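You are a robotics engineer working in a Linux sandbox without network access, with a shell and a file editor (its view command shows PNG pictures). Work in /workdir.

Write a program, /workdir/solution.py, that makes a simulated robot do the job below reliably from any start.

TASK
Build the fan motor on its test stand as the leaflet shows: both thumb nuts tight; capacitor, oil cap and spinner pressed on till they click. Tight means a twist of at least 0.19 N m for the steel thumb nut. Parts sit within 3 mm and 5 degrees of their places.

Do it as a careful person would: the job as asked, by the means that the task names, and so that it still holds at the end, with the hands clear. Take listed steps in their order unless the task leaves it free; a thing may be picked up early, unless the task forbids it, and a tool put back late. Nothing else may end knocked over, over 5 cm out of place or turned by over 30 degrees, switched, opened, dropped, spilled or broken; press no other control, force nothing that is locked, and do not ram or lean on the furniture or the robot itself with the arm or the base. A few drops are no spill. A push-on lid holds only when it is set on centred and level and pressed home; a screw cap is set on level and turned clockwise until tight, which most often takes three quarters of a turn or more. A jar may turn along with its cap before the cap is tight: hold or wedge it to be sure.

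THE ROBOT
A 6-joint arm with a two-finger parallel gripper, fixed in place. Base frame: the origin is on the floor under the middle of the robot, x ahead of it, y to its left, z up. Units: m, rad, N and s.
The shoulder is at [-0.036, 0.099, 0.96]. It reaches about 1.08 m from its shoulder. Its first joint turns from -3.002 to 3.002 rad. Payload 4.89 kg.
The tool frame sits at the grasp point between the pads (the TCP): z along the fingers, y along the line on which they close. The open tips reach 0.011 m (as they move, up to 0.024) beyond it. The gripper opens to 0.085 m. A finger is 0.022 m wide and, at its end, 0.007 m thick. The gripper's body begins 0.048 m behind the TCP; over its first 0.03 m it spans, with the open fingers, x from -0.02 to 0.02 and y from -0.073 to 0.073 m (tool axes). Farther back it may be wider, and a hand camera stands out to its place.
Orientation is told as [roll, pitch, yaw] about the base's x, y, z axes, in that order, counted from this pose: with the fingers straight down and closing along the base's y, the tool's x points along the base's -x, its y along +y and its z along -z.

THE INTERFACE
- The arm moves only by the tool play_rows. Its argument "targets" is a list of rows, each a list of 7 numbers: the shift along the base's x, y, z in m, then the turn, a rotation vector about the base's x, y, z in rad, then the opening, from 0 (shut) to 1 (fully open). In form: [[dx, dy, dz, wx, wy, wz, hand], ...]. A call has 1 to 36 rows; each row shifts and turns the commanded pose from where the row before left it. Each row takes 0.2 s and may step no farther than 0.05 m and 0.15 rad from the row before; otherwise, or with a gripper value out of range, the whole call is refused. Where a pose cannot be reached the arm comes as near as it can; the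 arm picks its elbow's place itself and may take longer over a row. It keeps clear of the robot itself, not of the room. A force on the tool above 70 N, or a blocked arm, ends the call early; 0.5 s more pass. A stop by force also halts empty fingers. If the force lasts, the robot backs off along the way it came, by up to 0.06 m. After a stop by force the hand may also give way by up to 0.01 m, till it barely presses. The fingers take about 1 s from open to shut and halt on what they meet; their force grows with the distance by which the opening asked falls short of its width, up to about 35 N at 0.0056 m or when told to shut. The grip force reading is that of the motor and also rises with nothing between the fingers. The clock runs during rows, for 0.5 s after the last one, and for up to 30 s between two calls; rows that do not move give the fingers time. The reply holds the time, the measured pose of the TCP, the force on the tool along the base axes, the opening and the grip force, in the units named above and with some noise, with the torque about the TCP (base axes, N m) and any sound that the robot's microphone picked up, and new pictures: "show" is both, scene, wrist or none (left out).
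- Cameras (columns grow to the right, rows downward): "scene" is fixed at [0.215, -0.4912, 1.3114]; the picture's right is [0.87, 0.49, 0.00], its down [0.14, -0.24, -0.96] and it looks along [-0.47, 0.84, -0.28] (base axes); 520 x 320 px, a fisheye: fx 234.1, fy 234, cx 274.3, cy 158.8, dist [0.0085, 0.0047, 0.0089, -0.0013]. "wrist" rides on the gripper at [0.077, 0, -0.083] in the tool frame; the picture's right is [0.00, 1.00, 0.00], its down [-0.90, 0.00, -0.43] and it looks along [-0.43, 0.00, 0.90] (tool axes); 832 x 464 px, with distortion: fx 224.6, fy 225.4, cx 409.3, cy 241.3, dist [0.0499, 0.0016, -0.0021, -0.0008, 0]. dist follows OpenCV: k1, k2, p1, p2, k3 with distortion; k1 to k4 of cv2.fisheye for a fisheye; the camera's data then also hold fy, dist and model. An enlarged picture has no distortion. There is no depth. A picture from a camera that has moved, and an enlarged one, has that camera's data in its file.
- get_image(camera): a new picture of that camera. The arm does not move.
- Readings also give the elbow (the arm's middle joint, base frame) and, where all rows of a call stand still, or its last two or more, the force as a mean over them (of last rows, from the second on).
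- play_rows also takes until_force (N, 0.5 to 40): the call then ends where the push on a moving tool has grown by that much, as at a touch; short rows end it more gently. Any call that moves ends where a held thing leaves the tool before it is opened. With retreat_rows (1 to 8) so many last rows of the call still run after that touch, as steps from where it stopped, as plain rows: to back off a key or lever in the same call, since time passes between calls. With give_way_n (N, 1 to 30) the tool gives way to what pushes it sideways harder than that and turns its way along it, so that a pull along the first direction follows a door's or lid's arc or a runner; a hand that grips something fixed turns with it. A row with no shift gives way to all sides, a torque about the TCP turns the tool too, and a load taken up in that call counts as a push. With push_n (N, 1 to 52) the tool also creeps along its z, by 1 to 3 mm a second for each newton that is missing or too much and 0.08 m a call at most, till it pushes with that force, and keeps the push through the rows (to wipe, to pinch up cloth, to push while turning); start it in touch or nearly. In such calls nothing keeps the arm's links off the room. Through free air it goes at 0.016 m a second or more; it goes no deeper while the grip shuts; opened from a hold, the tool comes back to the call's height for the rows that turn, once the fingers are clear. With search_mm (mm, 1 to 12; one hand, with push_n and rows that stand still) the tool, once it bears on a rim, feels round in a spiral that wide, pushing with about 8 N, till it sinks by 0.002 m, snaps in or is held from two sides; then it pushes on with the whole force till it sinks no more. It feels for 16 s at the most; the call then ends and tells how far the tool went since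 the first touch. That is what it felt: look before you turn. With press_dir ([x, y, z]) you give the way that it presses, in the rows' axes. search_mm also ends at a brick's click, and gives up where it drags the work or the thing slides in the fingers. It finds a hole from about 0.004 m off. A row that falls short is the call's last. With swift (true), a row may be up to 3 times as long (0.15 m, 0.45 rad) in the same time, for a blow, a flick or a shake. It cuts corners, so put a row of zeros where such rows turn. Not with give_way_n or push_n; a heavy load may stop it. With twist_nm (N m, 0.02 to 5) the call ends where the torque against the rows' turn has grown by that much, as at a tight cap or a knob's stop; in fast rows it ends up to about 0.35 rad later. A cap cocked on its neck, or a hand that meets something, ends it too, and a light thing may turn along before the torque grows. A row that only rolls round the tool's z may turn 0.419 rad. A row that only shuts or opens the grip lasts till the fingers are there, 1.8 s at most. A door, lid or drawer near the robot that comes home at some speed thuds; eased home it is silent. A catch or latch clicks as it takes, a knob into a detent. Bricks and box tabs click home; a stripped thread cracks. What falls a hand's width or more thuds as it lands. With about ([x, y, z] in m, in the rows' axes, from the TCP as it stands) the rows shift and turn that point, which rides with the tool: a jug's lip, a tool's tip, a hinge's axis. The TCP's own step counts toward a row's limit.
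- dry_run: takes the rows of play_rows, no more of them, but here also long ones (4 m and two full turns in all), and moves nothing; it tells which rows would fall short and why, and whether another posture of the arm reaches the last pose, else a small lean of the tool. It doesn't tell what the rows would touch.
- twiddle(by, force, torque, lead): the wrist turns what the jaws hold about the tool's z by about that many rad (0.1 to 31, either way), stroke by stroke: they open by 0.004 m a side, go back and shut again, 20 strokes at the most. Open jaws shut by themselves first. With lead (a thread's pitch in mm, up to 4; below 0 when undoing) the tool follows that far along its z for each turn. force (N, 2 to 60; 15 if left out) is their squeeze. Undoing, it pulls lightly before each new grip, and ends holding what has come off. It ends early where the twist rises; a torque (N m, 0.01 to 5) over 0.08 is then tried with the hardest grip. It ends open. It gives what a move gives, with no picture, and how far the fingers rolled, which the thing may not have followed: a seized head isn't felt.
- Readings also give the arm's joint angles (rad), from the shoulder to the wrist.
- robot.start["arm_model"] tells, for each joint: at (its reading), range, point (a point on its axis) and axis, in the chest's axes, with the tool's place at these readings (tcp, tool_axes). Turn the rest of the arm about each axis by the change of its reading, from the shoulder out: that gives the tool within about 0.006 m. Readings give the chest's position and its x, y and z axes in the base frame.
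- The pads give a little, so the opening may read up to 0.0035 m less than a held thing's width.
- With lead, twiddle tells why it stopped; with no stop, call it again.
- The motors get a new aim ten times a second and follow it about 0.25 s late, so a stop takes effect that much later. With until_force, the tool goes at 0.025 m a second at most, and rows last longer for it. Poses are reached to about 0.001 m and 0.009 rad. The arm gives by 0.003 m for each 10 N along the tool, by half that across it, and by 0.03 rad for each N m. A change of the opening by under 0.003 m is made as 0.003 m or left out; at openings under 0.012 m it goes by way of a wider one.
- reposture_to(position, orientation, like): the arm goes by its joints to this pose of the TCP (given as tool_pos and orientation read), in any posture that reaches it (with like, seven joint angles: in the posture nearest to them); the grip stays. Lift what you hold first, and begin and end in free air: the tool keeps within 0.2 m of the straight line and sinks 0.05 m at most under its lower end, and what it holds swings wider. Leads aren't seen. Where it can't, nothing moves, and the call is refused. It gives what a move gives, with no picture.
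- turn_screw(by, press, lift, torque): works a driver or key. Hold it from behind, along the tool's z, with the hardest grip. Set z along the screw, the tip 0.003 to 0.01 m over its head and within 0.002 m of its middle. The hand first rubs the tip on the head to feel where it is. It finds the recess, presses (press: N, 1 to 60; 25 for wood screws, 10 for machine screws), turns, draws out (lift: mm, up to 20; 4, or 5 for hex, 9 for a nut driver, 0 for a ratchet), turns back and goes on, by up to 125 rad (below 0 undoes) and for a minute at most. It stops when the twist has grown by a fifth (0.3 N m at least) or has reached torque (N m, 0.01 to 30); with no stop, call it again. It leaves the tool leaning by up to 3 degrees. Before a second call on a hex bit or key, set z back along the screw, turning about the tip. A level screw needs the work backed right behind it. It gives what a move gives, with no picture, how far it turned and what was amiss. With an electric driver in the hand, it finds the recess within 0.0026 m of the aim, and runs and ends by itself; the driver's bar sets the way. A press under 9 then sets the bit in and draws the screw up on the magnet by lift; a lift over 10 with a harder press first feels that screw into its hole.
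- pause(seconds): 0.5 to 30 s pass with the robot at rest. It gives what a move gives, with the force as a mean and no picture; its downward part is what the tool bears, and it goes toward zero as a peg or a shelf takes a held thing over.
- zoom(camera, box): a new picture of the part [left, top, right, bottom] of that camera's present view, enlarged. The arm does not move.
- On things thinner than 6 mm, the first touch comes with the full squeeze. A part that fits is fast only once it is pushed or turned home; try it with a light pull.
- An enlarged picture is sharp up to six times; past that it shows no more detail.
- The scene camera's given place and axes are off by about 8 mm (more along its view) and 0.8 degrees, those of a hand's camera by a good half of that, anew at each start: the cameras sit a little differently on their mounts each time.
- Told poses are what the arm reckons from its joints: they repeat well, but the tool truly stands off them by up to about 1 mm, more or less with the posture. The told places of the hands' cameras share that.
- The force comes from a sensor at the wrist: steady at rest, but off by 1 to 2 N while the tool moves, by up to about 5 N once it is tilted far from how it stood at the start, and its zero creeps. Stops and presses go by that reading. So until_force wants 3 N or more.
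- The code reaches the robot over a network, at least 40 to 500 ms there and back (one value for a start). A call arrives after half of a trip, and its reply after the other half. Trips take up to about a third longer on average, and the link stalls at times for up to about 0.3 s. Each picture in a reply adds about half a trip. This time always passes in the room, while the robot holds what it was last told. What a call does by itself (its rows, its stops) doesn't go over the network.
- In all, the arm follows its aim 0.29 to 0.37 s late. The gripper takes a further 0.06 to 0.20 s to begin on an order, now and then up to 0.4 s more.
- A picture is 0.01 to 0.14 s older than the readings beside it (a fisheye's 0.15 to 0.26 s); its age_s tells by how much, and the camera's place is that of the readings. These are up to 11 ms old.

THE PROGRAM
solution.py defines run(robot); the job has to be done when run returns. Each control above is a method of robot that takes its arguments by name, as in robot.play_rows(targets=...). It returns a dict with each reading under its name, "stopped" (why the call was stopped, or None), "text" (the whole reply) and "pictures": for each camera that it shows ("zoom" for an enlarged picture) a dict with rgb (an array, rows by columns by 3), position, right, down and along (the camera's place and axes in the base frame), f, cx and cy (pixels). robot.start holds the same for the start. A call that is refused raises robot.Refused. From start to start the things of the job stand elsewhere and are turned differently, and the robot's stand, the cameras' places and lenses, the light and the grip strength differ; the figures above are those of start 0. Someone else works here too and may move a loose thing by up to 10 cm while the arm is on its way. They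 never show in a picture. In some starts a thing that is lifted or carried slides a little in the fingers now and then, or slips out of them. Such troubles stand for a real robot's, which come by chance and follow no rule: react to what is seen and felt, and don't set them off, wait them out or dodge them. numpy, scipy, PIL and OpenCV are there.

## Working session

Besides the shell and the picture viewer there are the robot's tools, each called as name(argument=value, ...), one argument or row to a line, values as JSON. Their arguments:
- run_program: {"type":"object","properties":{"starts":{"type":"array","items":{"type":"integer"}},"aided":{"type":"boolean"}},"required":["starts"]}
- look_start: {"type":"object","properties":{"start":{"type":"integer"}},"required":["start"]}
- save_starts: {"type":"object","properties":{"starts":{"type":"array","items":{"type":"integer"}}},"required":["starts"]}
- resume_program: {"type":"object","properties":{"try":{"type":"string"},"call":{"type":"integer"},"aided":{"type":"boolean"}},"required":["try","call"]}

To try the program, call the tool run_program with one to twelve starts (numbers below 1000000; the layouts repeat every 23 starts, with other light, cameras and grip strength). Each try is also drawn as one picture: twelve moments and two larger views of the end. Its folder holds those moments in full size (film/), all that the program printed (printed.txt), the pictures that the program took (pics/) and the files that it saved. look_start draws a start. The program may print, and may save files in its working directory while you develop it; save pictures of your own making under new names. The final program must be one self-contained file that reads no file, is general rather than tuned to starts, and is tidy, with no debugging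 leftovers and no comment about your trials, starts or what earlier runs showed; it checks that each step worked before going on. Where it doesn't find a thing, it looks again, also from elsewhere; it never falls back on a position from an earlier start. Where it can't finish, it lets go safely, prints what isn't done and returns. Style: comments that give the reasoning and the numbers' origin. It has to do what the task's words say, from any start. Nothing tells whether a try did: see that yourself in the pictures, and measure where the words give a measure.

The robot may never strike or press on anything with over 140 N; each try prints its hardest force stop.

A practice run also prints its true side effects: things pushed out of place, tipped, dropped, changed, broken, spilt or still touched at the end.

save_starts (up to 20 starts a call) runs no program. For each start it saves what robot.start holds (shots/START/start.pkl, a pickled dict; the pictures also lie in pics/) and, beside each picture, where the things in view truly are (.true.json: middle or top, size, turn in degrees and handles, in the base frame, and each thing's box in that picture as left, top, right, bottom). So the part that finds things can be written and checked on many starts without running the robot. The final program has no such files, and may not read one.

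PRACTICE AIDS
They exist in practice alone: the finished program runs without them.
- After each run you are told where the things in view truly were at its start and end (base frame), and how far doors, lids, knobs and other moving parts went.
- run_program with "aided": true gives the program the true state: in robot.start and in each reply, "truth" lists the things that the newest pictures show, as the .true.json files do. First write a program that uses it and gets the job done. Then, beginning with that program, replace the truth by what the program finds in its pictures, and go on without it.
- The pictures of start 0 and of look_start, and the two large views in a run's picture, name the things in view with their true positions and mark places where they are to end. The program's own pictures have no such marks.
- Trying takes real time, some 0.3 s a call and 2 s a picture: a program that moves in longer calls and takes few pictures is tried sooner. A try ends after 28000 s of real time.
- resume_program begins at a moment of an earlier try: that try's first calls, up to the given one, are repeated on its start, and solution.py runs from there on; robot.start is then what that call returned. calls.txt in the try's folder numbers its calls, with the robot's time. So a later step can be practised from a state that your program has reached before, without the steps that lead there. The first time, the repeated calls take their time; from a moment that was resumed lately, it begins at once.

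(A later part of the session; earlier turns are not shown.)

```bash
cd /workdir && cat src/80_workplace.py src/90_build.py
```

```text
# -------------------------------------------------------------- the workplace

def aimed(axes, point, distance, pitch, side=0.0):
    """The tool pose with these axes whose camera sees a point so far off, and so far from the
    tool's z toward the fingers and sideways."""
    return pose(axes, point - axes @ (distance * unit([-np.tan(pitch), np.tan(side), 1]) + CAMERA))


class Workplace:
    """What is where on the bench, as the hand camera shows it, and the ways over it."""

    def __init__(self, robot):
        self.robot, self.arm = robot, Arm(robot)
        self.kin = self.arm.kin
        self.lens = robot.start["pictures"]["wrist"]
        self.camera = inv(self.arm.tool) @ told_pose(self.lens)
        self.mount_error = np.eye(4)
        # A first guess for a bench of the usual height; the calibration measures it.
        self.bench = self.kin.base[2] - 0.2
        self.things, self.cast, self.ground, self.stand = [], None, None, None
        self.mapped = None

    def others(self, thing):
        return [other for other in self.things if other is not thing]

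    def loose(self, kind=None):
        return [t for t in self.things if not (t.fitted or t.kind.fixed) and kind in (None, t.kind)]

    def terrain(self, without=None):
        state = [thing.pose.tobytes() for thing in self.others(without)]
        if self.mapped is None or self.mapped[0] != state:
            self.mapped = state, Terrain(self.kin, self.ground, self.others(without))
        return self.mapped[1]

    def route(self, goal, load=(), without=None):
        """Stations up, across and down to a pose, as low as hand and load can go. A part that
        slips from the fingers then has no long fall."""
        def column(T, top):
            rises = np.linspace(0, top - T[2, 3], int((top - T[2, 3]) / 0.025) + 2)
            return self.kin.drawn_in(pose(p=np.outer(rises, UP)) @ T, min(0.006, self.kin.solve(T)[1]))

        terrain, here = self.terrain(without), self.arm.tool
        lots = [(np.vstack([ANY_HAND.lots[2][0], ANY_HAND.fingers.cover(10 * MM), *load]), 2)]
        for top in max(here[2, 3], goal[2, 3]) + np.arange(0, 0.3, 0.015):
            up, down = column(here, top), column(goal, top)[::-1]
            across = np.vstack([up[-1:], self.kin.between(up[-1], down[0], 0.015, 0.06)])
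            if (terrain.room(shift(z=-0.006) @ across, lots) == 4).all():
                break
        return [*up[1:], *down]

    def travel(self, goal, opening=FULL_OPENING):
        """Takes the empty hand to a pose in free air."""
        self.arm.opening = opening
        for _ in range(3):
            if self.arm.follow(*self.route(goal)):
                return
        raise Mishap("the arm stopped on its way: " + self.arm.reading["stopped"])

    def snap(self, point, radius):
        """An enlarged picture of a ball."""
        lens, size = self.lens, np.array(self.lens["rgb"].shape[1::-1])
        q = at(inv(self.arm.tool @ self.camera), point)
        flat = q[:2] / q[2]
        middle = flat * (1 + lens["dist"][0] * flat @ flat) * lens["f"] + (lens["cx"], lens["cy"])
        half = size * np.clip(lens["f"] * radius / q[2] / size[1], 1 / 12, 0.48)
        middle = np.clip(middle, half, size - half)
        reply = self.robot.zoom(camera="wrist", box=[float(v) for v in (*(middle - half), *(middle + half))])
        gap = round(self.arm.width / MM)
        return View(reply["pictures"]["zoom"], self.mount_error, [(hand_of(gap, gap).fingers, self.arm.tool)])

    def look(self, point, radius, distance, count=2, target=None):
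        """Views of a ball from as different sides as reach, room and clear sight allow."""
        azimuth = self.kin.azimuth(point)
        poses = np.array([aimed(tool_axes(azimuth + yaw * DEG, lean * DEG, azimuth), point, distance + more,
                                pitch * DEG, side * DEG)
                          for yaw in (-70, -35, 0, 35, 70) for lean in (0, 15, 30) for more in (0, 0.07)
                          for pitch in (-4, 11) for side in (-28, 0, 28)])
        sights = at(poses, CAMERA) - point
        cost = self.terrain().rate(shift(z=-0.015) @ poses, ANY_HAND.lots, 0.03)
        cost += 15 * np.linalg.norm(sights, axis=1) + np.linalg.norm(poses[:, :3, 3] - self.arm.tool[:3, 3], axis=1)
        if target is not None:
            # Only what stands well beside the target counts as being in the way.
            lines = point + unit(sights)[:, None] * np.arange(0.015, 0.2, 0.003)[:, None]
            terrain = self.terrain(target)
            cost += 0.4 * np.minimum((terrain.limits[1][terrain.index(lines)] > lines[..., 2]).sum(1), 8)
        if not np.isfinite(cost).any():
            raise Mishap("the camera cannot be brought to look there")
        spread = 7 * np.minimum(angle(sights[:, None], sights), 45 * DEG)
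        chosen = list(np.unravel_index((cost[:, None] + cost - spread).argmin(), spread.shape))
        while len(chosen) < count:
            chosen.append((cost - 2 * spread[chosen].min(0)).argmin())
        views = []
        while chosen:
            chosen.sort(key=lambda k: -np.linalg.norm(poses[k] - self.arm.tool))
            self.travel(poses[chosen.pop()])
            views.append(self.snap(point, radius))
        return views

    def spot(self, radius, azimuth):
        return self.kin.base * [1, 1, 0] + radius * heading(azimuth) + self.bench * UP

    def overlook(self, T, point, radius):
        """A view from a pose that is higher than anything on the bench."""
        if self.ground:
            self.travel(self.kin.drawn_in(T))
        else:
            self.arm.follow(self.kin.drawn_in(T))
        return self.snap(point, radius)

    def face_stand(self):
        """The azimuth of the stand, from wide views to either side of where the arm starts."""
        first, best = self.kin.azimuth(self.arm.tool[:3, 3]), (0, None)
        for azimuth in first + np.array([0, -35, 35, -70, 70]) * DEG:
            T = pose(tool_axes(azimuth, 10 * DEG), self.spot(0.56, azimuth) + 0.39 * UP)
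            view = self.overlook(T, at(T @ self.camera, UP), 0.92)
            best = max(best, spot_stand(view, self.bench), key=lambda found: found[0])
            if best[0] > 0.45:
                break
        if best[0] < 0.2:
            raise Trouble("the test stand is nowhere to be seen")
        return self.kin.azimuth(best[1])

    def sweep(self, azimuth, span=35 * DEG, outward=0.0):
        """Views along three arcs, which cover all of the bench that the arm reaches."""
        views = []
        for radius, lean, pitch, distance, count, way in (
                (0.6, 0, 3, 0.37, 5, 1), (0.745, 4, 7, 0.38, 6, -1), (0.89, 17, 10, 0.41, 7, 1)):
            for a in azimuth + way * np.linspace(-span, span, count):
                point = self.spot(radius + outward, a)
                T = aimed(tool_axes(a, lean * DEG), point, distance, pitch * DEG)
                views.append(self.overlook(T, point, 0.42 * distance))
        return views

    def survey(self):
        """Calibrates the camera and finds stand, boards and kit."""
        azimuth = self.face_stand()
        views, point = self.sweep(azimuth), self.spot(0.71, azimuth)
        # The calibration needs the same place seen with the hand turned and leant every way.
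        for yaw, lean, toward in ((100, 0, 0), (55, 35, 55), (0, -15, 0), (0, 35, 0), (-55, 35, -55), (-100, 0, 0)):
            axes = tool_axes(azimuth + yaw * DEG, lean * DEG, azimuth + toward * DEG)
            views.append(self.overlook(aimed(axes, point, 0.33 if lean > 0 else 0.31, 5 * DEG), point, 0.135))
        self.mount_error, self.bench = calibrate(views, self.bench)
        self.stand = Search(views, self.bench, cast_by_bench([view.rgb for view in views])).slab(STAND)
        if self.stand is None:
            raise Trouble("the test stand was not recognised")
        self.cast = cast_by_stand(views, self.stand.pose)
        search = Search(views, self.bench, self.cast, [self.stand])
        search.complete([(board, 1) for board in BOARDS])
        search.complete(KIT)
        self.things, self.ground = search.known, Ground(self.kin, search, self.stand.centre)

    def seek(self, kind, near=None):
        """Looks for a part that is not where it was: round about, then over all the bench."""
        azimuth = self.kin.azimuth(self.stand.centre)
        for views_of, stray in ((lambda: self.look(near * [1, 1, 0] + self.bench * UP, 0.17, 0.34, 4), 0.3),
                                (lambda: self.sweep(azimuth), 0.25),
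                                (lambda: self.sweep(azimuth, 48 * DEG, -0.04), 0.5))[near is None:]:
            found = Search(views_of(), self.bench, self.cast, self.things, stray).find(kind, 1, True)
            if found and self.confirm(found[0]):
                self.things += found
                return found[0]
        raise Trouble(f"no {kind.name} was found")

    def confirm(self, thing):
        """Measures a loose part from close by; tells whether it is still there."""
        kind = thing.kind
        views = self.look(at(thing.pose, kind.shape.middle), kind.shape.radius + 0.022,
                          0.19 + kind.shape.radius / 2, 3 if kind.vague > 5 * DEG else 2, thing)
        search = Search(views, self.bench, self.cast, self.others(thing))
        found = search.recognise(kind, thing.centre, [], [thing.pose])
        if found is None or found.support < kind.clear:
            found = search.recognise(kind, thing.centre, np.vstack(kind.tilts), [thing.pose])
        if found:
            thing.pose, thing.support = found.pose, found.support
        return found is not None

    def measure_stand(self, views):
        """Follows the stand, which is not fixed to the bench, with all that is on it."""
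        fitted = [thing for thing in self.things if thing.fitted]
        T, support = fit_edges(STAND.shape, self.stand.pose, views, 3 * MM, FLAT,
                               screens(self.stand.centre, 0.1, self.others(self.stand)))
        if support < 0.6 * STAND.clear:
            return False
        for thing in fitted:
            thing.pose = T @ inv(self.stand.pose) @ thing.pose
        self.stand.pose, self.stand.support = T, support
        return True

    def inspect(self):
        """Views of the motor; they tell anew where the stand is, and the end of the shaft."""
        top = max([0.06] + [t.pose[2, 3] - self.bench for t in self.things if t.fitted])
        views = self.look(at(self.stand.pose, [0, 0, min(top, 0.085)]), 0.1, 0.25)
        if not self.measure_stand(views):
            raise Trouble("the stand is not where it was")
        for rotor in (t for t in self.things if t.fitted and t.kind is ROTOR):
            # Until the upper bearing is in, the rotor leans in the lower one by up to 4 degrees.
            foot = at(self.stand.pose, ROTOR_STEP.place[:3, 3])
            pivot = foot + 0.01 * UP
            stiffness = play_of(ROTOR.shape, rotor.pose, pivot, 0.4 * MM * np.eye(3), 3 * DEG * np.eye(3)[:2])
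            leans = [0 * UP, *(2.4 * DEG * heading(np.arange(6) * np.pi / 3))]
            rotor.pose, rotor.support = max((fit_edges(
                ROTOR.shape, pose(turn(lean), pivot) @ shift(z=-0.01), views, 3 * MM, stiffness,
                screens(foot, 0.1, self.others(rotor))) for lean in leans), key=lambda fit: fit[1])
        return views


# ------------------------------------------------------------------- building

DOWN = [0.0, 0.0, -1.0]
TIGHT = 0.22    # N m: the 0.19 asked for, and the noise of the wrist's sensor


class Builder:
    """Takes the parts and fits them."""

    def __init__(self, robot):
        self.work = Workplace(robot)
        self.arm = self.work.arm
        # The fingers meet a little beside the told TCP; each part seen between them tells how far.
        self.offsets = []
        self.thing = self.move = self.held = None

    @property
    def offset(self):
        return float(np.median(self.offsets)) if self.offsets else 0.0

    def take(self, thing, move):
        """Grips a part and lifts it."""
        work, arm, kind = self.work, self.arm, thing.kind
        grasp = inv(move.start) @ move.pick @ shift(y=-self.offset)
        work.travel(pose(p=0.028 * way_out(move.pick)) @ move.start @ grasp, move.grip.opening)
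        # A last look, since someone may have moved it meanwhile.
        view = work.snap(at(thing.pose, kind.shape.middle), kind.shape.radius + 0.012)
        stiffness = play_of(kind.shape, move.start, thing.centre, np.diag([1, 1, 0.1]) * MM, [0.5 * DEG * UP])
        T, support = fit_edges(kind.shape, move.start, [view], 2 * MM, stiffness,
                               screens(thing.centre, kind.shape.radius, work.others(thing)))
        if support < 0.55 * min(thing.support, kind.clear) or np.linalg.norm((T - move.start)[:3, 3]) > 2.5 * MM:
            raise Mishap(f"the {kind.name} is not where it was")
        arm.follow(T @ grasp, step=0.005, until_force=6)
        if np.linalg.norm((arm.tool - T @ grasp)[:3, 3]) > 2.5 * MM:
            self.let_go(move.grip.opening)
            raise Mishap(f"the fingers met something at the {kind.name}")
        arm.grip(move.grip.shut)
        # The pads centre and square the part; along them it stays where it lay.
        self.held = inv(grasp)
        self.held[[0, 2], 3] += (inv(arm.tool) @ T @ grasp)[[0, 2], 3]
        self.thing, self.move = thing, move
        if not self.holding or arm.width > move.grip.width + 2.5 * MM:
            self.let_go(move.grip.opening)
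            raise Mishap(f"the fingers did not close on the {kind.name} as they should")
        self.carry([shift(z=0.03) @ arm.tool], 0.01)

    @property
    def holding(self):
        grip = self.move.grip
        return self.arm.width > max(grip.shut + 0.5 * MM, grip.width - 5.5 * MM)

    def let_go(self, opening, rise=0.02):
        """Opens the fingers and draws them off the part."""
        if self.held is not None:
            self.thing.pose, self.held = self.arm.tool @ self.held, None
        self.arm.grip(opening)
        clear = pose(p=0.02 * way_out(self.arm.tool)) @ self.arm.tool
        self.arm.follow(clear, self.arm.kin.drawn_in(shift(z=rise) @ clear), step=0.012)

    def carry(self, stations, step=0.03):
        """Follows stations with a part; tells whether the robot went all the way."""
        went = self.arm.follow(*stations, step=step)
        if not self.holding:
            self.lose()
        return went

    def lose(self):
        self.thing.pose, self.held = self.arm.tool @ self.held, None
        self.work.things.remove(self.thing)
        self.lost_at = self.thing.centre
        raise Mishap(f"the {self.thing.kind.name} slipped out of the fingers")

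    def bring(self, goal):
        """Carries the part to a pose in free air, and sees there how it sits in the fingers."""
        load = [apply(self.held, self.thing.kind.shape.sparse)]
        for _ in range(4):
            target = self.arm.kin.drawn_in(goal @ inv(self.held), 0.003)
            if self.carry(self.work.route(target, load, self.thing)):
                return self.see_hold()
        raise Mishap("the arm stopped on its way: " + self.arm.reading["stopped"])

    def see_hold(self):
        """One view tells little about depth, so the part counts as lying where the grasp put it
        unless a slide or a turn between the pads fits the picture clearly better."""
        tool, kind, grip = self.arm.tool, self.thing.kind, self.move.grip
        start, (x, y, z) = tool @ self.held, tool[:3, :3].T
        pivot = at(tool, [0, 0, tip_reach(grip.width) - 5 * MM])
        view = self.work.snap(at(start, kind.shape.middle), kind.shape.radius + 0.014)

        def fit(T, along, pitch):
            shifts = np.array([0.5 * x, (0.3 if len(self.offsets) > 1 else 1.5) * y, along * z]) * MM
            turns = [pitch * DEG * y] + [2 * DEG * T[:3, 2]] * (not grip.length)
            return fit_edges(kind.shape, T, [view], 2.5 * MM, play_of(kind.shape, T, pivot, shifts, turns))

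        T, support = fit(start, 0.4, 0.7 if angle(self.move.start[:3, 2], UP) < 1e-3 else 2.5)
        slid = max((fit(pose(turn(pitch * DEG * y), pivot + slide * MM * way_out(tool)) @ shift(*-pivot) @ start, 2, 5)
                    for slide in (0, -3, -6, -10) for pitch in (0, -10, 10)), key=lambda found: found[1])
        if slid[1] > support + 0.07:
            T, support = slid
        if support < 0.4 * kind.clear:
            raise Mishap(f"the {kind.name} cannot be made out between the fingers")
        self.held = inv(tool) @ T
        if support > 0.8 * kind.clear and not kind.folds:
            self.offsets.append(at(self.held, grip.frame[:3, 3])[1])

    def set_down(self, goal):
        """Puts the part down on the bench."""
        self.arm.follow(shift(z=0.008) @ goal @ inv(self.held), step=0.01)
        self.arm.follow(shift(z=-1.5 * MM) @ goal @ inv(self.held), step=0.003, until_force=4)
        self.let_go(self.move.grip.opening)

    def sink(self, goal, height, push):
        """Lowers the part to a height above its goal, feeling for the hole where it meets a rim."""
        def left():
            return (self.arm.tool @ self.held - goal)[2, 3] - height

        for feel in (False, True, True):
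            if feel:
                self.arm.play([self.arm.row()] * 5, push_n=push, search_mm=4, press_dir=DOWN)
            if left() > -1 * MM:
                self.arm.nudge(-(left() + 1.5 * MM) * UP, until_force=5)
            if left() < 3.5 * MM:
                return
        self.arm.nudge(0.01 * UP)
        raise Mishap(f"the {self.thing.kind.name} does not go on")

    def insert(self, step, goal):
        """Threads the part on and lets go of it."""
        arm, work = self.arm, self.work
        home = work.stand.pose @ step.place
        entry = step.rise - (goal - home)[2, 3]
        aside = np.zeros(3)
        if step.on_shaft:
            rotor = next(thing for thing in work.things if thing.kind is ROTOR)
            aside[:2] = (at(rotor.pose, ROTOR.shape.height * UP) - home[:3, 3])[:2]
        above = pose(p=aside + entry * UP) @ goal
        self.bring(shift(z=0.012) @ above)
        arm.follow(shift(z=0.004) @ above @ inv(self.held), step=0.004)
        clicks, push = arm.clicks, 30 if step.clicks else 8
        if np.linalg.norm(aside) > 1 * MM and entry > 0.03:
            # Once it is over the end of the leaning shaft, the part draws the shaft upright.
            self.sink(goal, entry - 0.012, 8)
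            arm.nudge(2 * MM * UP - aside)
        self.sink(goal, 0, push)
        if step.clicks and arm.clicks == clicks:
            arm.play([arm.row()] * 12, push_n=push, press_dir=DOWN)
        self.let_go(self.move.grip.opening, max(entry - 0.02, 0))
        return arm.clicks > clicks

    def press(self, thing):
        """Presses on a part from above with the finger tips, astride the shaft where it stands out."""
        arm, kind = self.arm, thing.kind
        gap = 14 if kind is CAP else 0
        top = thing.pose @ shift(z=kind.shape.height + 3 * MM)
        poses = top @ likenesses(kind)[:, None] @ pose(turn(np.outer(np.pi - np.radians([0, 8, -8, 16, -16]), [0, 1, 0])))
        poses = poses.reshape(-1, 4, 4) @ shift(0, -self.offset, -tip_reach(gap * MM))
        cost = self.work.terrain(thing).rate(poses, hand_of(gap, gap).lots, 0.02)
        if not np.isfinite(cost).any():
            raise Trouble(f"there is no room to press the {kind.name} home")
        self.work.travel(shift(z=0.02) @ poses[cost.argmin()], gap * MM)
        clicks = arm.clicks
        arm.nudge(-0.03 * UP, until_force=5)
        for push in (30, 45):
            if arm.clicks == clicks:
                arm.play([arm.row()] * 12, push_n=push, press_dir=DOWN)
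        arm.nudge(0.03 * UP)
        return arm.clicks > clicks

    def stroke(self, nut, home):
        """The tool poses of the best clockwise stroke that shaft, stack and reach leave room for."""
        grip = next(grip for grip in GRIPS if grip.kind is NUT)
        grasps, costs = (v[:480] for v in grip.grasps)
        poses = home @ spin(-np.arange(0, 360, 8) * DEG)[:, None] @ grasps @ shift(y=-self.offset)
        rates = self.work.terrain(nut).rate(poses, grip.hand.lots, 0.02) + costs
        best = (np.inf,)
        for count in range(4, 13):
            worst = np.max([np.roll(rates, -k, 0) for k in range(count)], 0) + 40 / count
            first, k = np.unravel_index(worst.argmin(), worst.shape)
            best = min(best, (worst[first, k], np.roll(poses[:, k], -first, 0)[:count]), key=lambda b: b[0])
        if not np.isfinite(best[0]):
            raise Trouble("there is no room to turn the thumb nut")
        return grip, best[1]

    def screw(self, nut, step):
        """Runs a nut down in strokes, until two in a row are stopped by the twist that it takes."""
        arm, stopped = self.arm, 0
        grip, poses = self.stroke(nut, self.work.stand.pose @ step.place)
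        self.work.travel(shift(z=0.02) @ poses[0], grip.opening)
        arm.follow(poses[0], step=0.005, until_force=6)
        # The thread's pitch is 1 mm; two turns more leave room for strokes that slip.
        for _ in range(int((step.turns / MM + 3) * 360 / 8 / (len(poses) - 1))):
            arm.grip(grip.shut)
            if arm.width < grip.width - 4 * MM:
                break
            went = arm.play(arm.rows(poses[1:]), twist_nm=TIGHT)
            stopped = 0 if went else stopped + 1
            arm.grip(grip.opening)
            if stopped == 2:
                break
            nearest = np.linalg.norm(poses - arm.tool, axis=(1, 2)).argmin()
            arm.play(arm.rows(poses[nearest::-1]))
        self.let_go(grip.opening)
        return stopped == 2

    def sits(self, thing, step, views, height=0.0):
        """Whether views show a part at its place, or so far above it."""
        kind, work = thing.kind, self.work
        home = work.stand.pose @ step.place @ shift(z=height)
        home = min(home @ likenesses(kind), key=lambda T: np.linalg.norm(T[:3, 0] - thing.pose[:3, 0]))
        stiffness = play_of(kind.shape, home, home[:3, 3], 2 * MM * np.eye(3), 2 * DEG * np.eye(3))
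        T, support = (thing.pose, thing.support) if kind is ROTOR else fit_edges(
            kind.shape, home, views, 3 * MM, stiffness, screens(home[:3, 3], 0.06, work.others(thing)))
        off = T[:3, 3] - home[:3, 3]
        thing.pose, thing.support = T, support
        return (support > 0.55 * kind.clear and abs(off[2]) < 2.5 * MM and np.linalg.norm(off[:2]) < 4 * MM
                and angle(T[:3, 2], UP) < 6 * DEG)

    def attempt(self, step, shunned):
        """One pick and place; tells whether the step is done with it."""
        work = self.work
        rise = step.rise - step.turns + 0.008

        def planned(thing):
            return plan(work.terrain(thing), thing, step.goals(work.stand.pose), rise, shunned)

        def effort(thing):
            move, arrives = planned(thing)
            return move.cost + 10 * (not arrives) if move else np.inf

        loose = work.loose(step.kind)
        thing = min(loose, key=effort) if len(loose) > 1 else loose[0] if loose else work.seek(step.kind, self.lost_at)
        self.lost_at = None
        if loose and not work.confirm(thing):
            work.things.remove(thing)
            thing = work.seek(step.kind, thing.centre)
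        move, arrives = planned(thing)
        if move is None:
            raise Trouble(f"the {step.kind.name} cannot be gripped where it lies")
        try:
            self.take(thing, move)
            if not arrives:
                self.bring(shift(z=0.02) @ move.goal)
                self.set_down(move.goal)
                return False
            clicked = self.insert(step, move.goal)
        except Mishap:
            shunned.append(move.pick)
            raise
        thing.fitted = True
        if step.turns:
            if not self.sits(thing, step, work.inspect(), step.turns):
                thing.fitted = False
                raise Mishap("the thumb nut is not on its thread")
            if not self.screw(thing, step):
                raise Trouble("the thumb nut does not take the twist asked for")
        if step.clicks and not clicked:
            clicked = self.press(thing)
        if not self.sits(thing, step, work.inspect()):
            thing.fitted = False
            raise Mishap(f"the {step.kind.name} is not seen at its place")
        if step.clicks and not clicked:
            raise Trouble(f"the {step.kind.name} did not click")
        return True

    def put_back(self):
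        """Returns a part that is still in the fingers to where it was taken from."""
        if self.held is not None:
            load = [apply(self.held, self.thing.kind.shape.sparse)]
            above = shift(z=0.02) @ self.move.start @ inv(self.held)
            self.arm.follow(*self.work.route(above, load, self.thing), step=0.02)
            self.set_down(self.move.start)

    def fit(self, step):
        shunned, self.lost_at = [], None
        for _ in range(8):
            try:
                if self.attempt(step, shunned):
                    return
            except Mishap as mishap:
                print(f"{mishap}; trying again")
                self.put_back()
        raise Trouble(f"the {step.kind.name} could not be fitted")

    def withdraw(self):
        """Puts down what the hand holds and takes it well clear of the work."""
        self.put_back()
        if self.work.ground:
            azimuth = self.arm.kin.azimuth(self.work.stand.centre)
            self.work.travel(pose(tool_axes(azimuth), self.work.spot(0.55, azimuth) + 0.3 * UP))


def run(robot):
    builder, done = Builder(robot), 0
    try:
        builder.work.survey()
        builder.work.inspect()
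        for step in STEPS:
            builder.fit(step)
            done += 1
            print(f"{step.kind.name} fitted")
    except (Trouble, Mishap, robot.Refused) as trouble:
        print(f"stopped: {trouble}. Not done: " + ", ".join(step.kind.name for step in STEPS[done:]))
    builder.withdraw()
```

```bash
cd /workdir && cat dev/wrap.py; cat dev/expC.py; cat tr.sh dev/rl.py dev/ed.py dev/replay.py dev/t32.py dev/lib.py
```

```text
# ---- dev tracing
import pickle as _pk, time as _tm, traceback as _tb
np.set_printoptions(precision=2, suppress=True, linewidth=220)
_LOG=[]; _T=open('trace.txt','w'); _B=[]
def _say(*a): print(*a,file=_T,flush=True)
class _Rec:
    def __init__(s,r): s._r=r; s.start=r.start; s.Refused=r.Refused
    def __getattr__(s,name):
        def call(**kw):
            r=getattr(s._r,name)(**kw); c=dict(r)
            if c.get('pictures'): c['pictures']={k:{a:b for a,b in p.items() if a!='rgb'} for k,p in c['pictures'].items()}
            _LOG.append((name,kw,c)); o={k:v for k,v in kw.items() if k not in('targets','box','camera','press_dir')}
            if name!='zoom':
                ex=[l[:60] for l in r['text'].split('\n') if l.startswith(('heard','the tool went'))]
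                if o or r['stopped'] or ex:
                    b=_B[0]; P=b.arm.tool; b.arm.reading,keep=r,b.arm.reading; P=b.arm.tool; b.arm.reading=keep
                    if b.work.stand: P=inv(b.work.stand.pose)@P@(b.held if b.held is not None else shift(z=.0244))
                    _say('    #%d t%.0f'%(len(_LOG),r['clock']),o,P[:3,3]/MM,'F',np.array(r['force']),'Tz%.2f w%.1f'%(r['wrist_torque'][2],r['width']/MM),ex,(r['stopped'] or '')[:70])
            return r
        return call
def _pz(T,S=None):
    if S is not None: T=inv(S)@T
    return '%s tilt%.1f yaw%.1f'%(T[:3,3]/MM,angle(T[:3,2],UP)/DEG,np.arctan2(T[1,0],T[0,0])/DEG)
def _hook(cls,name,after):
    f=getattr(cls,name)
    def g(s,*a,**k):
        t=_tm.process_time(); pre=getattr(s,'held',None); pre=None if pre is None else pre.copy()
        try: r=f(s,*a,**k)
        except Exception as e: _say('  #%d %s raised %r'%(len(_LOG),name,e)); raise
        _say('  #%d %s %s cpu%.0f'%(len(_LOG),name,after(s,a,r,pre),_tm.process_time()-t)); return r
    setattr(cls,name,g)
_FE=[]; _fe=fit_edges
def fit_edges(*a,**k):
    r=_fe(*a,**k); _FE.append(r[1]); return r
_hook(Workplace,'survey',lambda s,a,r,p:'bench %.4f cast %s\n'%(s.bench,s.cast)+'\n'.join('     %s s%.2f %s'%(t.kind.name,t.support,_pz(t.pose)) for t in s.things))
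_hook(Workplace,'confirm',lambda s,a,r,p:'%s %s s%.2f %s'%(a[0].kind.name,r,a[0].support,_pz(a[0].pose)))
_hook(Workplace,'seek',lambda s,a,r,p:a[0].name)
_hook(Workplace,'inspect',lambda s,a,r,p:'s%.2f %s '%(s.stand.support,_pz(s.stand.pose))+''.join('tip %s s%.2f'%(at(inv(s.stand.pose)@t.pose,.12*UP)/MM,t.support) for t in s.things if t.fitted and t.kind is ROTOR))
_hook(Builder,'take',lambda s,a,r,p:'c%.1f w%.1f/%.1f ff%.0f phi%.0f pick%.0f place%.0f goal %s last look s%.2f'%(a[1].cost,a[1].grip.width/MM,s.arm.width/MM,s.arm.reading['finger_force'],angle(s.held[:3,2],-UP)/DEG,angle(a[1].pick[:3,2],-UP)/DEG,angle(a[1].place[:3,2],-UP)/DEG,_pz(a[1].goal,s.work.stand.pose),_FE[-1]))
_hook(Builder,'see_hold',lambda s,a,r,p:'s%.2f/%.2f moved %s %s off%.2f'%(_FE[-13],max(_FE[-12:]),(at(s.held,s.thing.kind.shape.middle)-at(p,s.thing.kind.shape.middle))/MM,rotvec(s.held[:3,:3]@p[:3,:3].T)/DEG,s.offset/MM))
_hook(Builder,'sits',lambda s,a,r,p:'%s %s s%.2f %s'%(a[0].kind.name,r,a[0].support,_pz(a[0].pose,s.work.stand.pose)))
_hook(Builder,'stroke',lambda s,a,r,p:'%d deg, lean %.0f'%(8*len(r[1])-8,angle(r[1][0][:3,2],-UP)/DEG))
_hook(Builder,'press',lambda s,a,r,p:r)
_hook(Builder,'fit',lambda s,a,r,p:'DONE %s t%.0f'%(a[0].kind.name,s.arm.reading['clock']))
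_init=Builder.__init__
def _i(s,r): _init(s,r); _B.append(s)
Builder.__init__=_i
_run=run
def run(robot):
    try: _run(_Rec(robot))
    except Exception: _say(_tb.format_exc()); raise
    finally: _pk.dump((dict(robot.start),_LOG),open('log.pkl','wb'))

def run(robot):
    np.set_printoptions(precision=2, suppress=True, linewidth=200)
    arm=Arm(robot); arm.opening=0.0
    DOWN=[0.,0.,-1.]
    R0=arm.tool[:3,:3]; top=0.8322; depth=6.0*MM; NAME='bearing'
    def p(): return arm.tool[:3,3]
    def go(xy,z,step=0.006,**k): return arm.follow(pose(R0,[xy[0],xy[1],z]),step=step,**k)
    def down(d,step,force=3):
        n=max(int(np.ceil(d/step)),1)
        return arm.play([arm.row([0,0,-d/n])]*n,until_force=force)
    def truth():
        r=robot.zoom(camera='wrist', box=[300,200,520,330])
        t=[t for t in r['truth'] if NAME in t['name'] and t['centre'][2]>.79][0]
        return t['tilt'],round((p()[2]-t['centre'][2])*1e3,1)
    def inside(): return p()[2]<top-2*MM
    def peck(c,log):
        tried=[]
        cand=np.mgrid[-2:2.01:.1,-2:2.01:.1].reshape(2,-1).T*MM
        w=np.exp(-(cand**2).sum(1)/2/(.7*MM)**2)
        for k in range(25):
            aim=c+cand[w.argmax()]
            go(aim,top+1.0*MM)
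            down(p()[2]-top+3*MM,0.6*MM)
            if inside(): return k
            d=np.linalg.norm(cand+c-p()[:2],axis=1)
            w*=1-0.9*np.exp(-(d/(.4*MM))**2)
        return -1
    def touch(c):
        go(c,top+2*MM); down(p()[2]-top+3*MM,0.6*MM); return inside()
    def search(mm):
        def f(c,log):
            if touch(c): return 0
            arm.play([arm.row()]*5,push_n=8,search_mm=mm,press_dir=DOWN)
            return 1 if inside() else -1
        return f
    def wiggle(push):
        def f(c,log):
            if touch(c): return 0
            for k,r in enumerate((0.8,1.3,1.8)):
                a=np.linspace(0,4*np.pi,25); rad=r*MM*np.minimum(np.minimum(a/np.pi,1),(4*np.pi-a)/(np.pi/2))
                path=rad[:,None]*heading(a)
                arm.play([arm.row(s) for s in np.diff(path,axis=0)],push_n=push,press_dir=DOWN)
                if inside(): return k+1
            return -1
        return f
    def seat(): down(max(p()[2]-top+depth+1*MM,1*MM),0.8*MM,4)
    c=np.array([0.5652,0.6298]); print('first',peck(c,[]),p()); seat(); print(p(),arm.reading['force'],truth())
    c=p()[:2].copy(); zs=p()[2]
    rng=np.random.default_rng(1)
    offs=[r*MM*heading(a)[:2] for r,a in zip((.6,.9,1.2,.7,1.,1.4,.8,1.1),np.arange(8)*2.4)]
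    for name,f in (('peck',peck),('wig4',wiggle(4)),('s2',search(2)),('s4',search(4))):
        for o in offs:
            go(p()[:2],top+4*MM); t0=arm.reading['clock']
            k=f(c+o,[]); t1=arm.reading['clock']
            if k>=0: seat()
            print(name,o/MM,'k',k,'t%.0f'%(t1-t0),'end',(p()-[*c,zs])/MM,'F',arm.reading['force'],truth())
            if k<0: go(p()[:2],top+4*MM); peck(c,[]); seat()
            if abs(p()[2]-zs)>0.5*MM or truth()[0]>1:
                arm.grip(0.023); go(c,zs); arm.grip(0.0)
#!/bin/bash
# usage: tr.sh rundir [width]
cut -c1-${2:-215} runs/$1/trace.txt | sed 's/the force on the tool changed.*/TOUCH/; s/it sank and bears.*/SANK/; s/the torque grew.*/TWIST/'
"""run logs"""
import pickle,glob,cv2,numpy as np
def log(d):
    st,L=pickle.load(open(f'/workdir/runs/{d}/log.pkl','rb'))
    files=sorted(glob.glob(f'/workdir/runs/{d}/pics/*_zoom.png'),key=lambda f:int(f.split('/')[-1].split('_')[0]))
    zs=[i for i,c in enumerate(L) if c[0]=='zoom']
    return st,L,{i+1:f for i,f in zip(zs,files[-len(zs):])}
def pic(F,n): return cv2.imread(F[n])[...,::-1].copy()
if __name__=='__main__':
    import sys; sys.path.insert(0,'/workdir/dev'); from mont import mont
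    st,L,F=log(sys.argv[1]); ns=[int(a) for a in sys.argv[2:]]
    ims=[pic(F,n) for n in ns]; print([i.shape for i in ims])
    mont(ims,2 if len(ims)<=6 else 3,'/tmp/m.png',(760,424) if len(ims)<=6 else (560,312))
def sub(f,a,b):
    f='/workdir/'+f; s=open(f).read(); assert s.count(a)==1,(f,a,s.count(a)); open(f,'w').write(s.replace(a,b))
def cut(f,a,b,new):
    """replace from marker a up to (not including) marker b"""
    f='/workdir/'+f; s=open(f).read(); assert s.count(a)==1,(f,a,s.count(a)); i=s.index(a); j=len(s) if b is None else s.index(b,i+1); open(f,'w').write(s[:i]+new+s[j:])
from draw import *
import rl
class Fake:
    class Refused(Exception): pass
    def __init__(s,d,k=0):
        s.start,s.L,s.F=rl.log(d); s.k=k
    def reply(s,n):
        r=dict(s.L[n-1][2])
        if s.L[n-1][0]=='zoom': r['pictures']={'zoom':dict(r['pictures']['zoom'],rgb=rl.pic(s.F,n))}
        return r
    def __getattr__(s,name):
        def call(**kw):
            s.k+=1
            assert s.L[s.k-1][0]==name,(s.k,name,s.L[s.k-1][0])
            return s.reply(s.k)
        return call
from replay import *
import cProfile,pstats,resource
w=Workplace(Fake(sys.argv[1]))
cProfile.run('w.survey()','/tmp/p'); pstats.Stats('/tmp/p').sort_stats('cumtime').print_stats(32)
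print(resource.getrusage(0).ru_maxrss/1e3,'MB')
print(w.bench,w.mount_error[:3,3]/MM,rotvec(w.mount_error[:3,:3])*1e3)
for t in w.things: print(t.kind.name,'%.2f'%t.support,t.pose[:3,3]/MM)
pickle.dump((w.bench,w.mount_error,w.cast,[(t.kind.name,t.pose,t.support) for t in w.things],{a:b for a,b in w.ground.__dict__.items() if a!='grid'}),open('dev/cal/w_%s.pkl'%sys.argv[1],'wb'))
import glob, pickle, time, sys, os
sys.path.insert(0,'/workdir/dev')
from mont import mont
for _f in sorted(glob.glob('/workdir/src/*.py')): exec(compile(open(_f).read(), _f, 'exec'))
np.set_printoptions(precision=4, suppress=True, linewidth=170)
def load(n):
    d=pickle.load(open(glob.glob(f'/workdir/runs/01[01]_start{n}/log.pkl')[0],'rb'))
    for l in d['log']:
        l['pic']['rgb']=cv2.imdecode(np.frombuffer(l['pic']['rgb'],np.uint8),1)
    cal=f'/workdir/dev/cal/{n}.pkl'
    c=pickle.load(open(cal,'rb')) if os.path.exists(cal) else None
    for l in d['log'][1:]: l['view']=View(l['pic'],c[0] if c else np.eye(4))
    d['survey']=[l['view'] for l in d['log'] if l['tag'] in('survey','cal')]
    if c:
        for v,p in zip(d['survey'],c[2]): v.pose=p
        d['z']=c[1]; d['mount']=c[0]
    th={}
    for l in [d['start']]+d['log']:
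        for t in l['truth'] or []: th[t['name'],tuple(t['centre'])]=t
    d['things']=list(th.values())
    return d
TRUE={'motor test stand':STAND,'run capacitor':CAPACITOR,'rubber mount':MOUNT,'red rear':REAR,'sleeve bearing':BEARING,'felt ring':FELT,'wound stator':STATOR,'cage rotor':ROTOR,'yellow spacer':SPACER,'silver front':FRONT,'thumb nut':NUT,'oil cap':CAP,'fan blade':FAN,'spinner':SPINNER}
def kind_of(name):
    for k,v in TRUE.items():
        if k in name: return v
def seeing(views,c,r=0.01): return [v for v in views if v.shows(v.project(np.array(c)),r*v.scale(np.array(c)))]
DEBUG=False
BYNAME={k.name:k for k in TRUE.values()}
def known_of(n):
    cast,f=pickle.load(open(f'/workdir/dev/cal/found{n}.pkl','rb')); k=[Thing(BYNAME[a],T,s) for a,T,s in f if s>.8*BYNAME[a].clear or a=='rotor']
    for nm,T,s,t in pickle.load(open(f'/workdir/dev/cal/fit{n}.pkl','rb')):
        th=Thing(BYNAME[nm],T)
        if all(np.linalg.norm(th.centre-o.centre)>.008 for o in k): k.append(th)
    return cast,k
BYNAME.update({b.name:b for b in BOARDS})
```

```bash
cd /workdir && ./tr.sh 019_start4 190 | head -120; cat dev/t18.py
```

```text
  #50 survey bench 0.7601 cast [0.08 0.21]
     test stand s0.71 [565.63 631.83 760.11] tilt0.0 yaw155.8
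     stator board s0.49 [360.41 786.41 760.  ] tilt0.0 yaw-45.0
     rotor board s0.59 [721.73 424.62 760.  ] tilt0.0 yaw-42.9
     fan blade s0.86 [867.65 433.12 768.76] tilt0.0 yaw67.9
     red bracket s0.80 [378.15 719.53 775.85] tilt0.0 yaw135.0
     capacitor s0.75 [385.86 940.48 781.91] tilt89.8 yaw-49.0
     spacer s0.84 [695.81 487.8  768.93] tilt0.0 yaw-0.8
     felt ring s0.95 [271.95 825.59 774.81] tilt0.0 yaw8.9
     felt ring s0.94 [314.43 783.17 774.8 ] tilt0.0 yaw-7.2
     stator s0.69 [475.06 775.51 768.8 ] tilt0.0 yaw57.0
     silver bracket s0.79 [346.34 864.76 768.33] tilt0.0 yaw134.9
     oil cap s0.93 [682.06 299.72 768.93] tilt0.0 yaw20.5
     rotor s0.57 [707.68 541.51 771.5 ] tilt0.0 yaw-11.3
     thumb nut s0.88 [728.58 345.25 768.92] tilt0.0 yaw-13.2
     thumb nut s0.86 [591.24 462.09 769.02] tilt0.0 yaw3.0
     rubber mount s0.91 [348.44 678.44 768.71] tilt0.0 yaw-3.9
     rubber mount s0.90 [402.13 790.27 768.64] tilt0.0 yaw-4.9
     spinner s0.86 [621.22 335.63 768.83] tilt0.0 yaw4.5
     bearing s0.87 [373.22 610.12 760.08] tilt0.0 yaw-3.1
     bearing s0.81 [292.58 686.25 768.91] tilt0.0 yaw1.9 cpu207
  #54 inspect s0.68 [565.52 632.02 760.11] tilt0.0 yaw155.9  cpu1
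  #58 confirm capacitor True s0.57 [385.82 940.77 781.93] tilt90.2 yaw-49.2 cpu2
    #61 t128 {'until_force': 6} [ 300.18 -187.46   21.48] F [1.7 0.  1.1] Tz0.18 w32.5 [] 
  #63 take c6.8 w25.8/26.0 ff33 phi55 pick35 place55 goal [ 64. -40.  13.] tilt0.0 yaw-15.0 last look s0.70 cpu1
  #65 see_hold s0.60/0.59 moved [-0.12 -0.73  0.14] [-0.07 -1.52  0.09] off-0.73 cpu1
    #67 t141 {'until_force': 5} [ 63.7  -40.39  21.47] F [ 1.5 -1.2 -0.8] Tz-0.15 w26.0 [] stopped in row 3: TOUCH
    #68 t159 {'push_n': 30, 'search_mm': 4} [ 64.35 -39.04  11.94] F [-2.3 -9.  10.4] Tz-0.30 w25.5 ['the tool went since the first touch: [-0.0012, -0.0016, -0.0'] 
    #69 t162 {'push_n': 30} [ 64.3  -38.72   8.53] F [ -6.2 -16.5  30.4] Tz-0.49 w25.5 ['heard: snap'] 
  #75 inspect s0.63 [564.94 631.62 760.1 ] tilt0.0 yaw156.2  cpu1
  #75 sits capacitor True s0.79 [ 64.27 -40.01  13.34] tilt0.4 yaw-15.1 cpu0
  #75 fit DONE capacitor t175 cpu13
  #79 confirm rubber mount True s0.94 [401.97 790.46 768.39] tilt0.0 yaw-2.1 cpu1
    #82 t236 {'until_force': 6} [214.16 -79.8   11.6 ] F [-0.4 -0.3  0.3] Tz0.02 w24.9 [] 
  #84 take c7.4 w18.0/16.0 ff10 phi0 pick0 place0 goal [-36.    0.   29.5] tilt0.0 yaw-120.0 last look s0.95 cpu0
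  #86 see_hold s0.57/0.62 moved [0.07 1.79 0.22] [-0.   -0.19  0.04] off0.16 cpu1
    #88 t250 {'until_force': 5} [-36.29  -0.54  28.57] F [-0.2  0.2  0.6] Tz0.02 w17.1 [] 
  #94 inspect s0.64 [565.08 631.48 760.1 ] tilt0.0 yaw156.1  cpu1
  #94 sits rubber mount True s0.91 [-36.08  -0.16  13.63] tilt0.5 yaw-120.0 cpu0
  #94 fit DONE rubber mount t260 cpu63
  #98 confirm rubber mount True s0.84 [348.15 678.6  768.73] tilt0.0 yaw-4.5 cpu2
    #101 t294 {'until_force': 6} [217.46  42.6   18.66] F [1.3 0.3 1.3] Tz0.18 w24.4 [] 
  #103 take c6.9 w18.0/16.5 ff9 phi32 pick32 place32 goal [36.  -0.  13.5] tilt0.0 yaw-105.0 last look s0.92 cpu1
  #105 see_hold s0.66/0.68 moved [-0.07  0.03  0.12] [-0.01  0.02 -0.02] off0.19 cpu0
    #107 t308 {'until_force': 5} [35.86 -0.1  13.39] F [1.8 0.9 1.9] Tz0.16 w17.6 [] stopped in row 17: TOUCH
  #113 inspect s0.67 [565.29 631.48 760.09] tilt0.0 yaw156.1  cpu1
  #113 sits rubber mount True s0.86 [36.25  0.56 13.67] tilt0.3 yaw-105.0 cpu0
  #113 fit DONE rubber mount t318 cpu24
  #117 confirm red bracket True s0.83 [378.05 719.65 776.06] tilt0.0 yaw135.0 cpu2
    #120 t339 {'until_force': 6} [206.4   -4.45  14.71] F [-0.1  0.6  0.9] Tz0.01 w42.8 [] 
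  #122 take c1.5 w36.0/36.1 ff41 phi0 pick0 place0 goal [-0.  -0.  27.5] tilt0.0 yaw180.0 last look s0.84 cpu0
  #124 see_hold s0.77/0.77 moved [0.88 0.97 0.87] [0.05 0.04 0.02] off0.19 cpu1
    #126 t357 {'until_force': 5} [-0.03 -0.29 26.86] F [-0.4  0.4  0.3] Tz0.03 w36.1 [] 
  #132 inspect s0.66 [565.05 631.62 760.08] tilt0.0 yaw156.1  cpu1
  #132 sits red bracket True s0.81 [ 0.07 -0.25 27.36] tilt0.2 yaw179.8 cpu0
  #132 fit DONE red bracket t367 cpu9
  #136 confirm bearing True s0.93 [292.2  686.28 768.92] tilt0.0 yaw3.0 cpu2
    #139 t396 {'until_force': 6} [271.22  60.01  17.51] F [-0.2 -0.3  1.3] Tz0.04 w22.4 [] 
  #141 take c3.8 w15.6/15.7 ff31 phi0 pick0 place0 goal [ 0.   0.  33.2] tilt0.0 yaw180.0 last look s0.93 cpu1
  #143 see_hold s0.73/0.69 moved [0.73 1.06 0.19] [ 0.01 -0.08  0.04] off0.63 cpu1
    #145 t408 {'until_force': 5} [ 0.16  0.29 38.57] F [-0.4 -0.1  1.3] Tz0.04 w15.7 [] stopped in row 3: TOUCH
    #146 t421 {'push_n': 8, 'search_mm': 4} [-2.89 -0.43 33.95] F [-0.3 -0.9  0.9] Tz0.03 w15.1 ['the tool went since the first touch: [0.0034, -0.0003, -0.00'] stopped in row 5: it sank and
    #147 t422 {'until_force': 5} [-2.86 -0.46 33.95] F [-0.3 -0.2  1.1] Tz0.03 w15.1 [] stopped in row 2: TOUCH
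  #153 inspect s0.66 [565.04 631.58 760.08] tilt0.0 yaw156.1  cpu1
  #153 sits bearing False s0.23 [ 0.22 -0.22 34.18] tilt0.8 yaw-180.0 cpu0
  #157 confirm bearing False s0.23 [564.93 631.87 794.25] tilt0.8 yaw-23.8 cpu3
  #237 seek raised Trouble('no bearing was found')
  #237 fit raised Trouble('no bearing was found')
from draw import *
ims=[]
def front(v,tool,w,keep=None):
    yy,zz=np.meshgrid(np.arange(-60,60.01,.1),np.arange(-45,6,.1)); P=apply(tool@shift(z=tip_reach(w*MM)),np.stack([0*yy+11,yy,zz],-1).reshape(-1,3)*MM).reshape(*yy.shape,3)
    im=sample(v.rgb,v.project(P)); g=sample(v.tone.mean(2),v.project(P))[150:380].mean(0); y=yy[0]
    gr=np.abs(np.gradient(g)); win=(abs(abs(y)-w/2-4)<6)
    a=gr*win; c=[np.sum(a*np.roll(a[::-1],k)) for k in range(-60,61)]; k=np.argmax(c)-60
    pk=[round(y[i],1) for i in range(1,len(y)-1) if a[i]>a[i-1] and a[i]>=a[i+1] and a[i]>.25*a.max()]
    return k*.05,[float(p) for p in pk],im
for n in (0,8):
  d=pickle.load(open(f'runs/014_start{n}/log.pkl','rb'))['log']; c=pickle.load(open(f'dev/cal/{n}.pkl','rb'))
  for l in d[:5]:
    l['pic']['rgb']=cv2.imdecode(np.frombuffer(l['pic']['rgb'],np.uint8),1); v=View(l['pic'],l['tool'],c[0]); w=l['width']/MM
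    m,pk,im=front(v,l['tool'],w); print(n,round(w,1),round(m,2),pk)
    if l['tag']=='o25':
        for t in range(0,510,50): cv2.line(im,(590,t),(610,t),(0,255,0))
        cv2.line(im,(600,0),(600,510),(0,255,0)); ims.append(im[:,300:900])
mont(ims,2,'pics/v.png')
out=[]
for n in range(23):
    d=load(n); l=[l for l in d['log'] if l['tag']=='fingers'][0]; out.append(round(front(l['view'],l['tool'],85.2)[0],2))
print(np.array(out))
```

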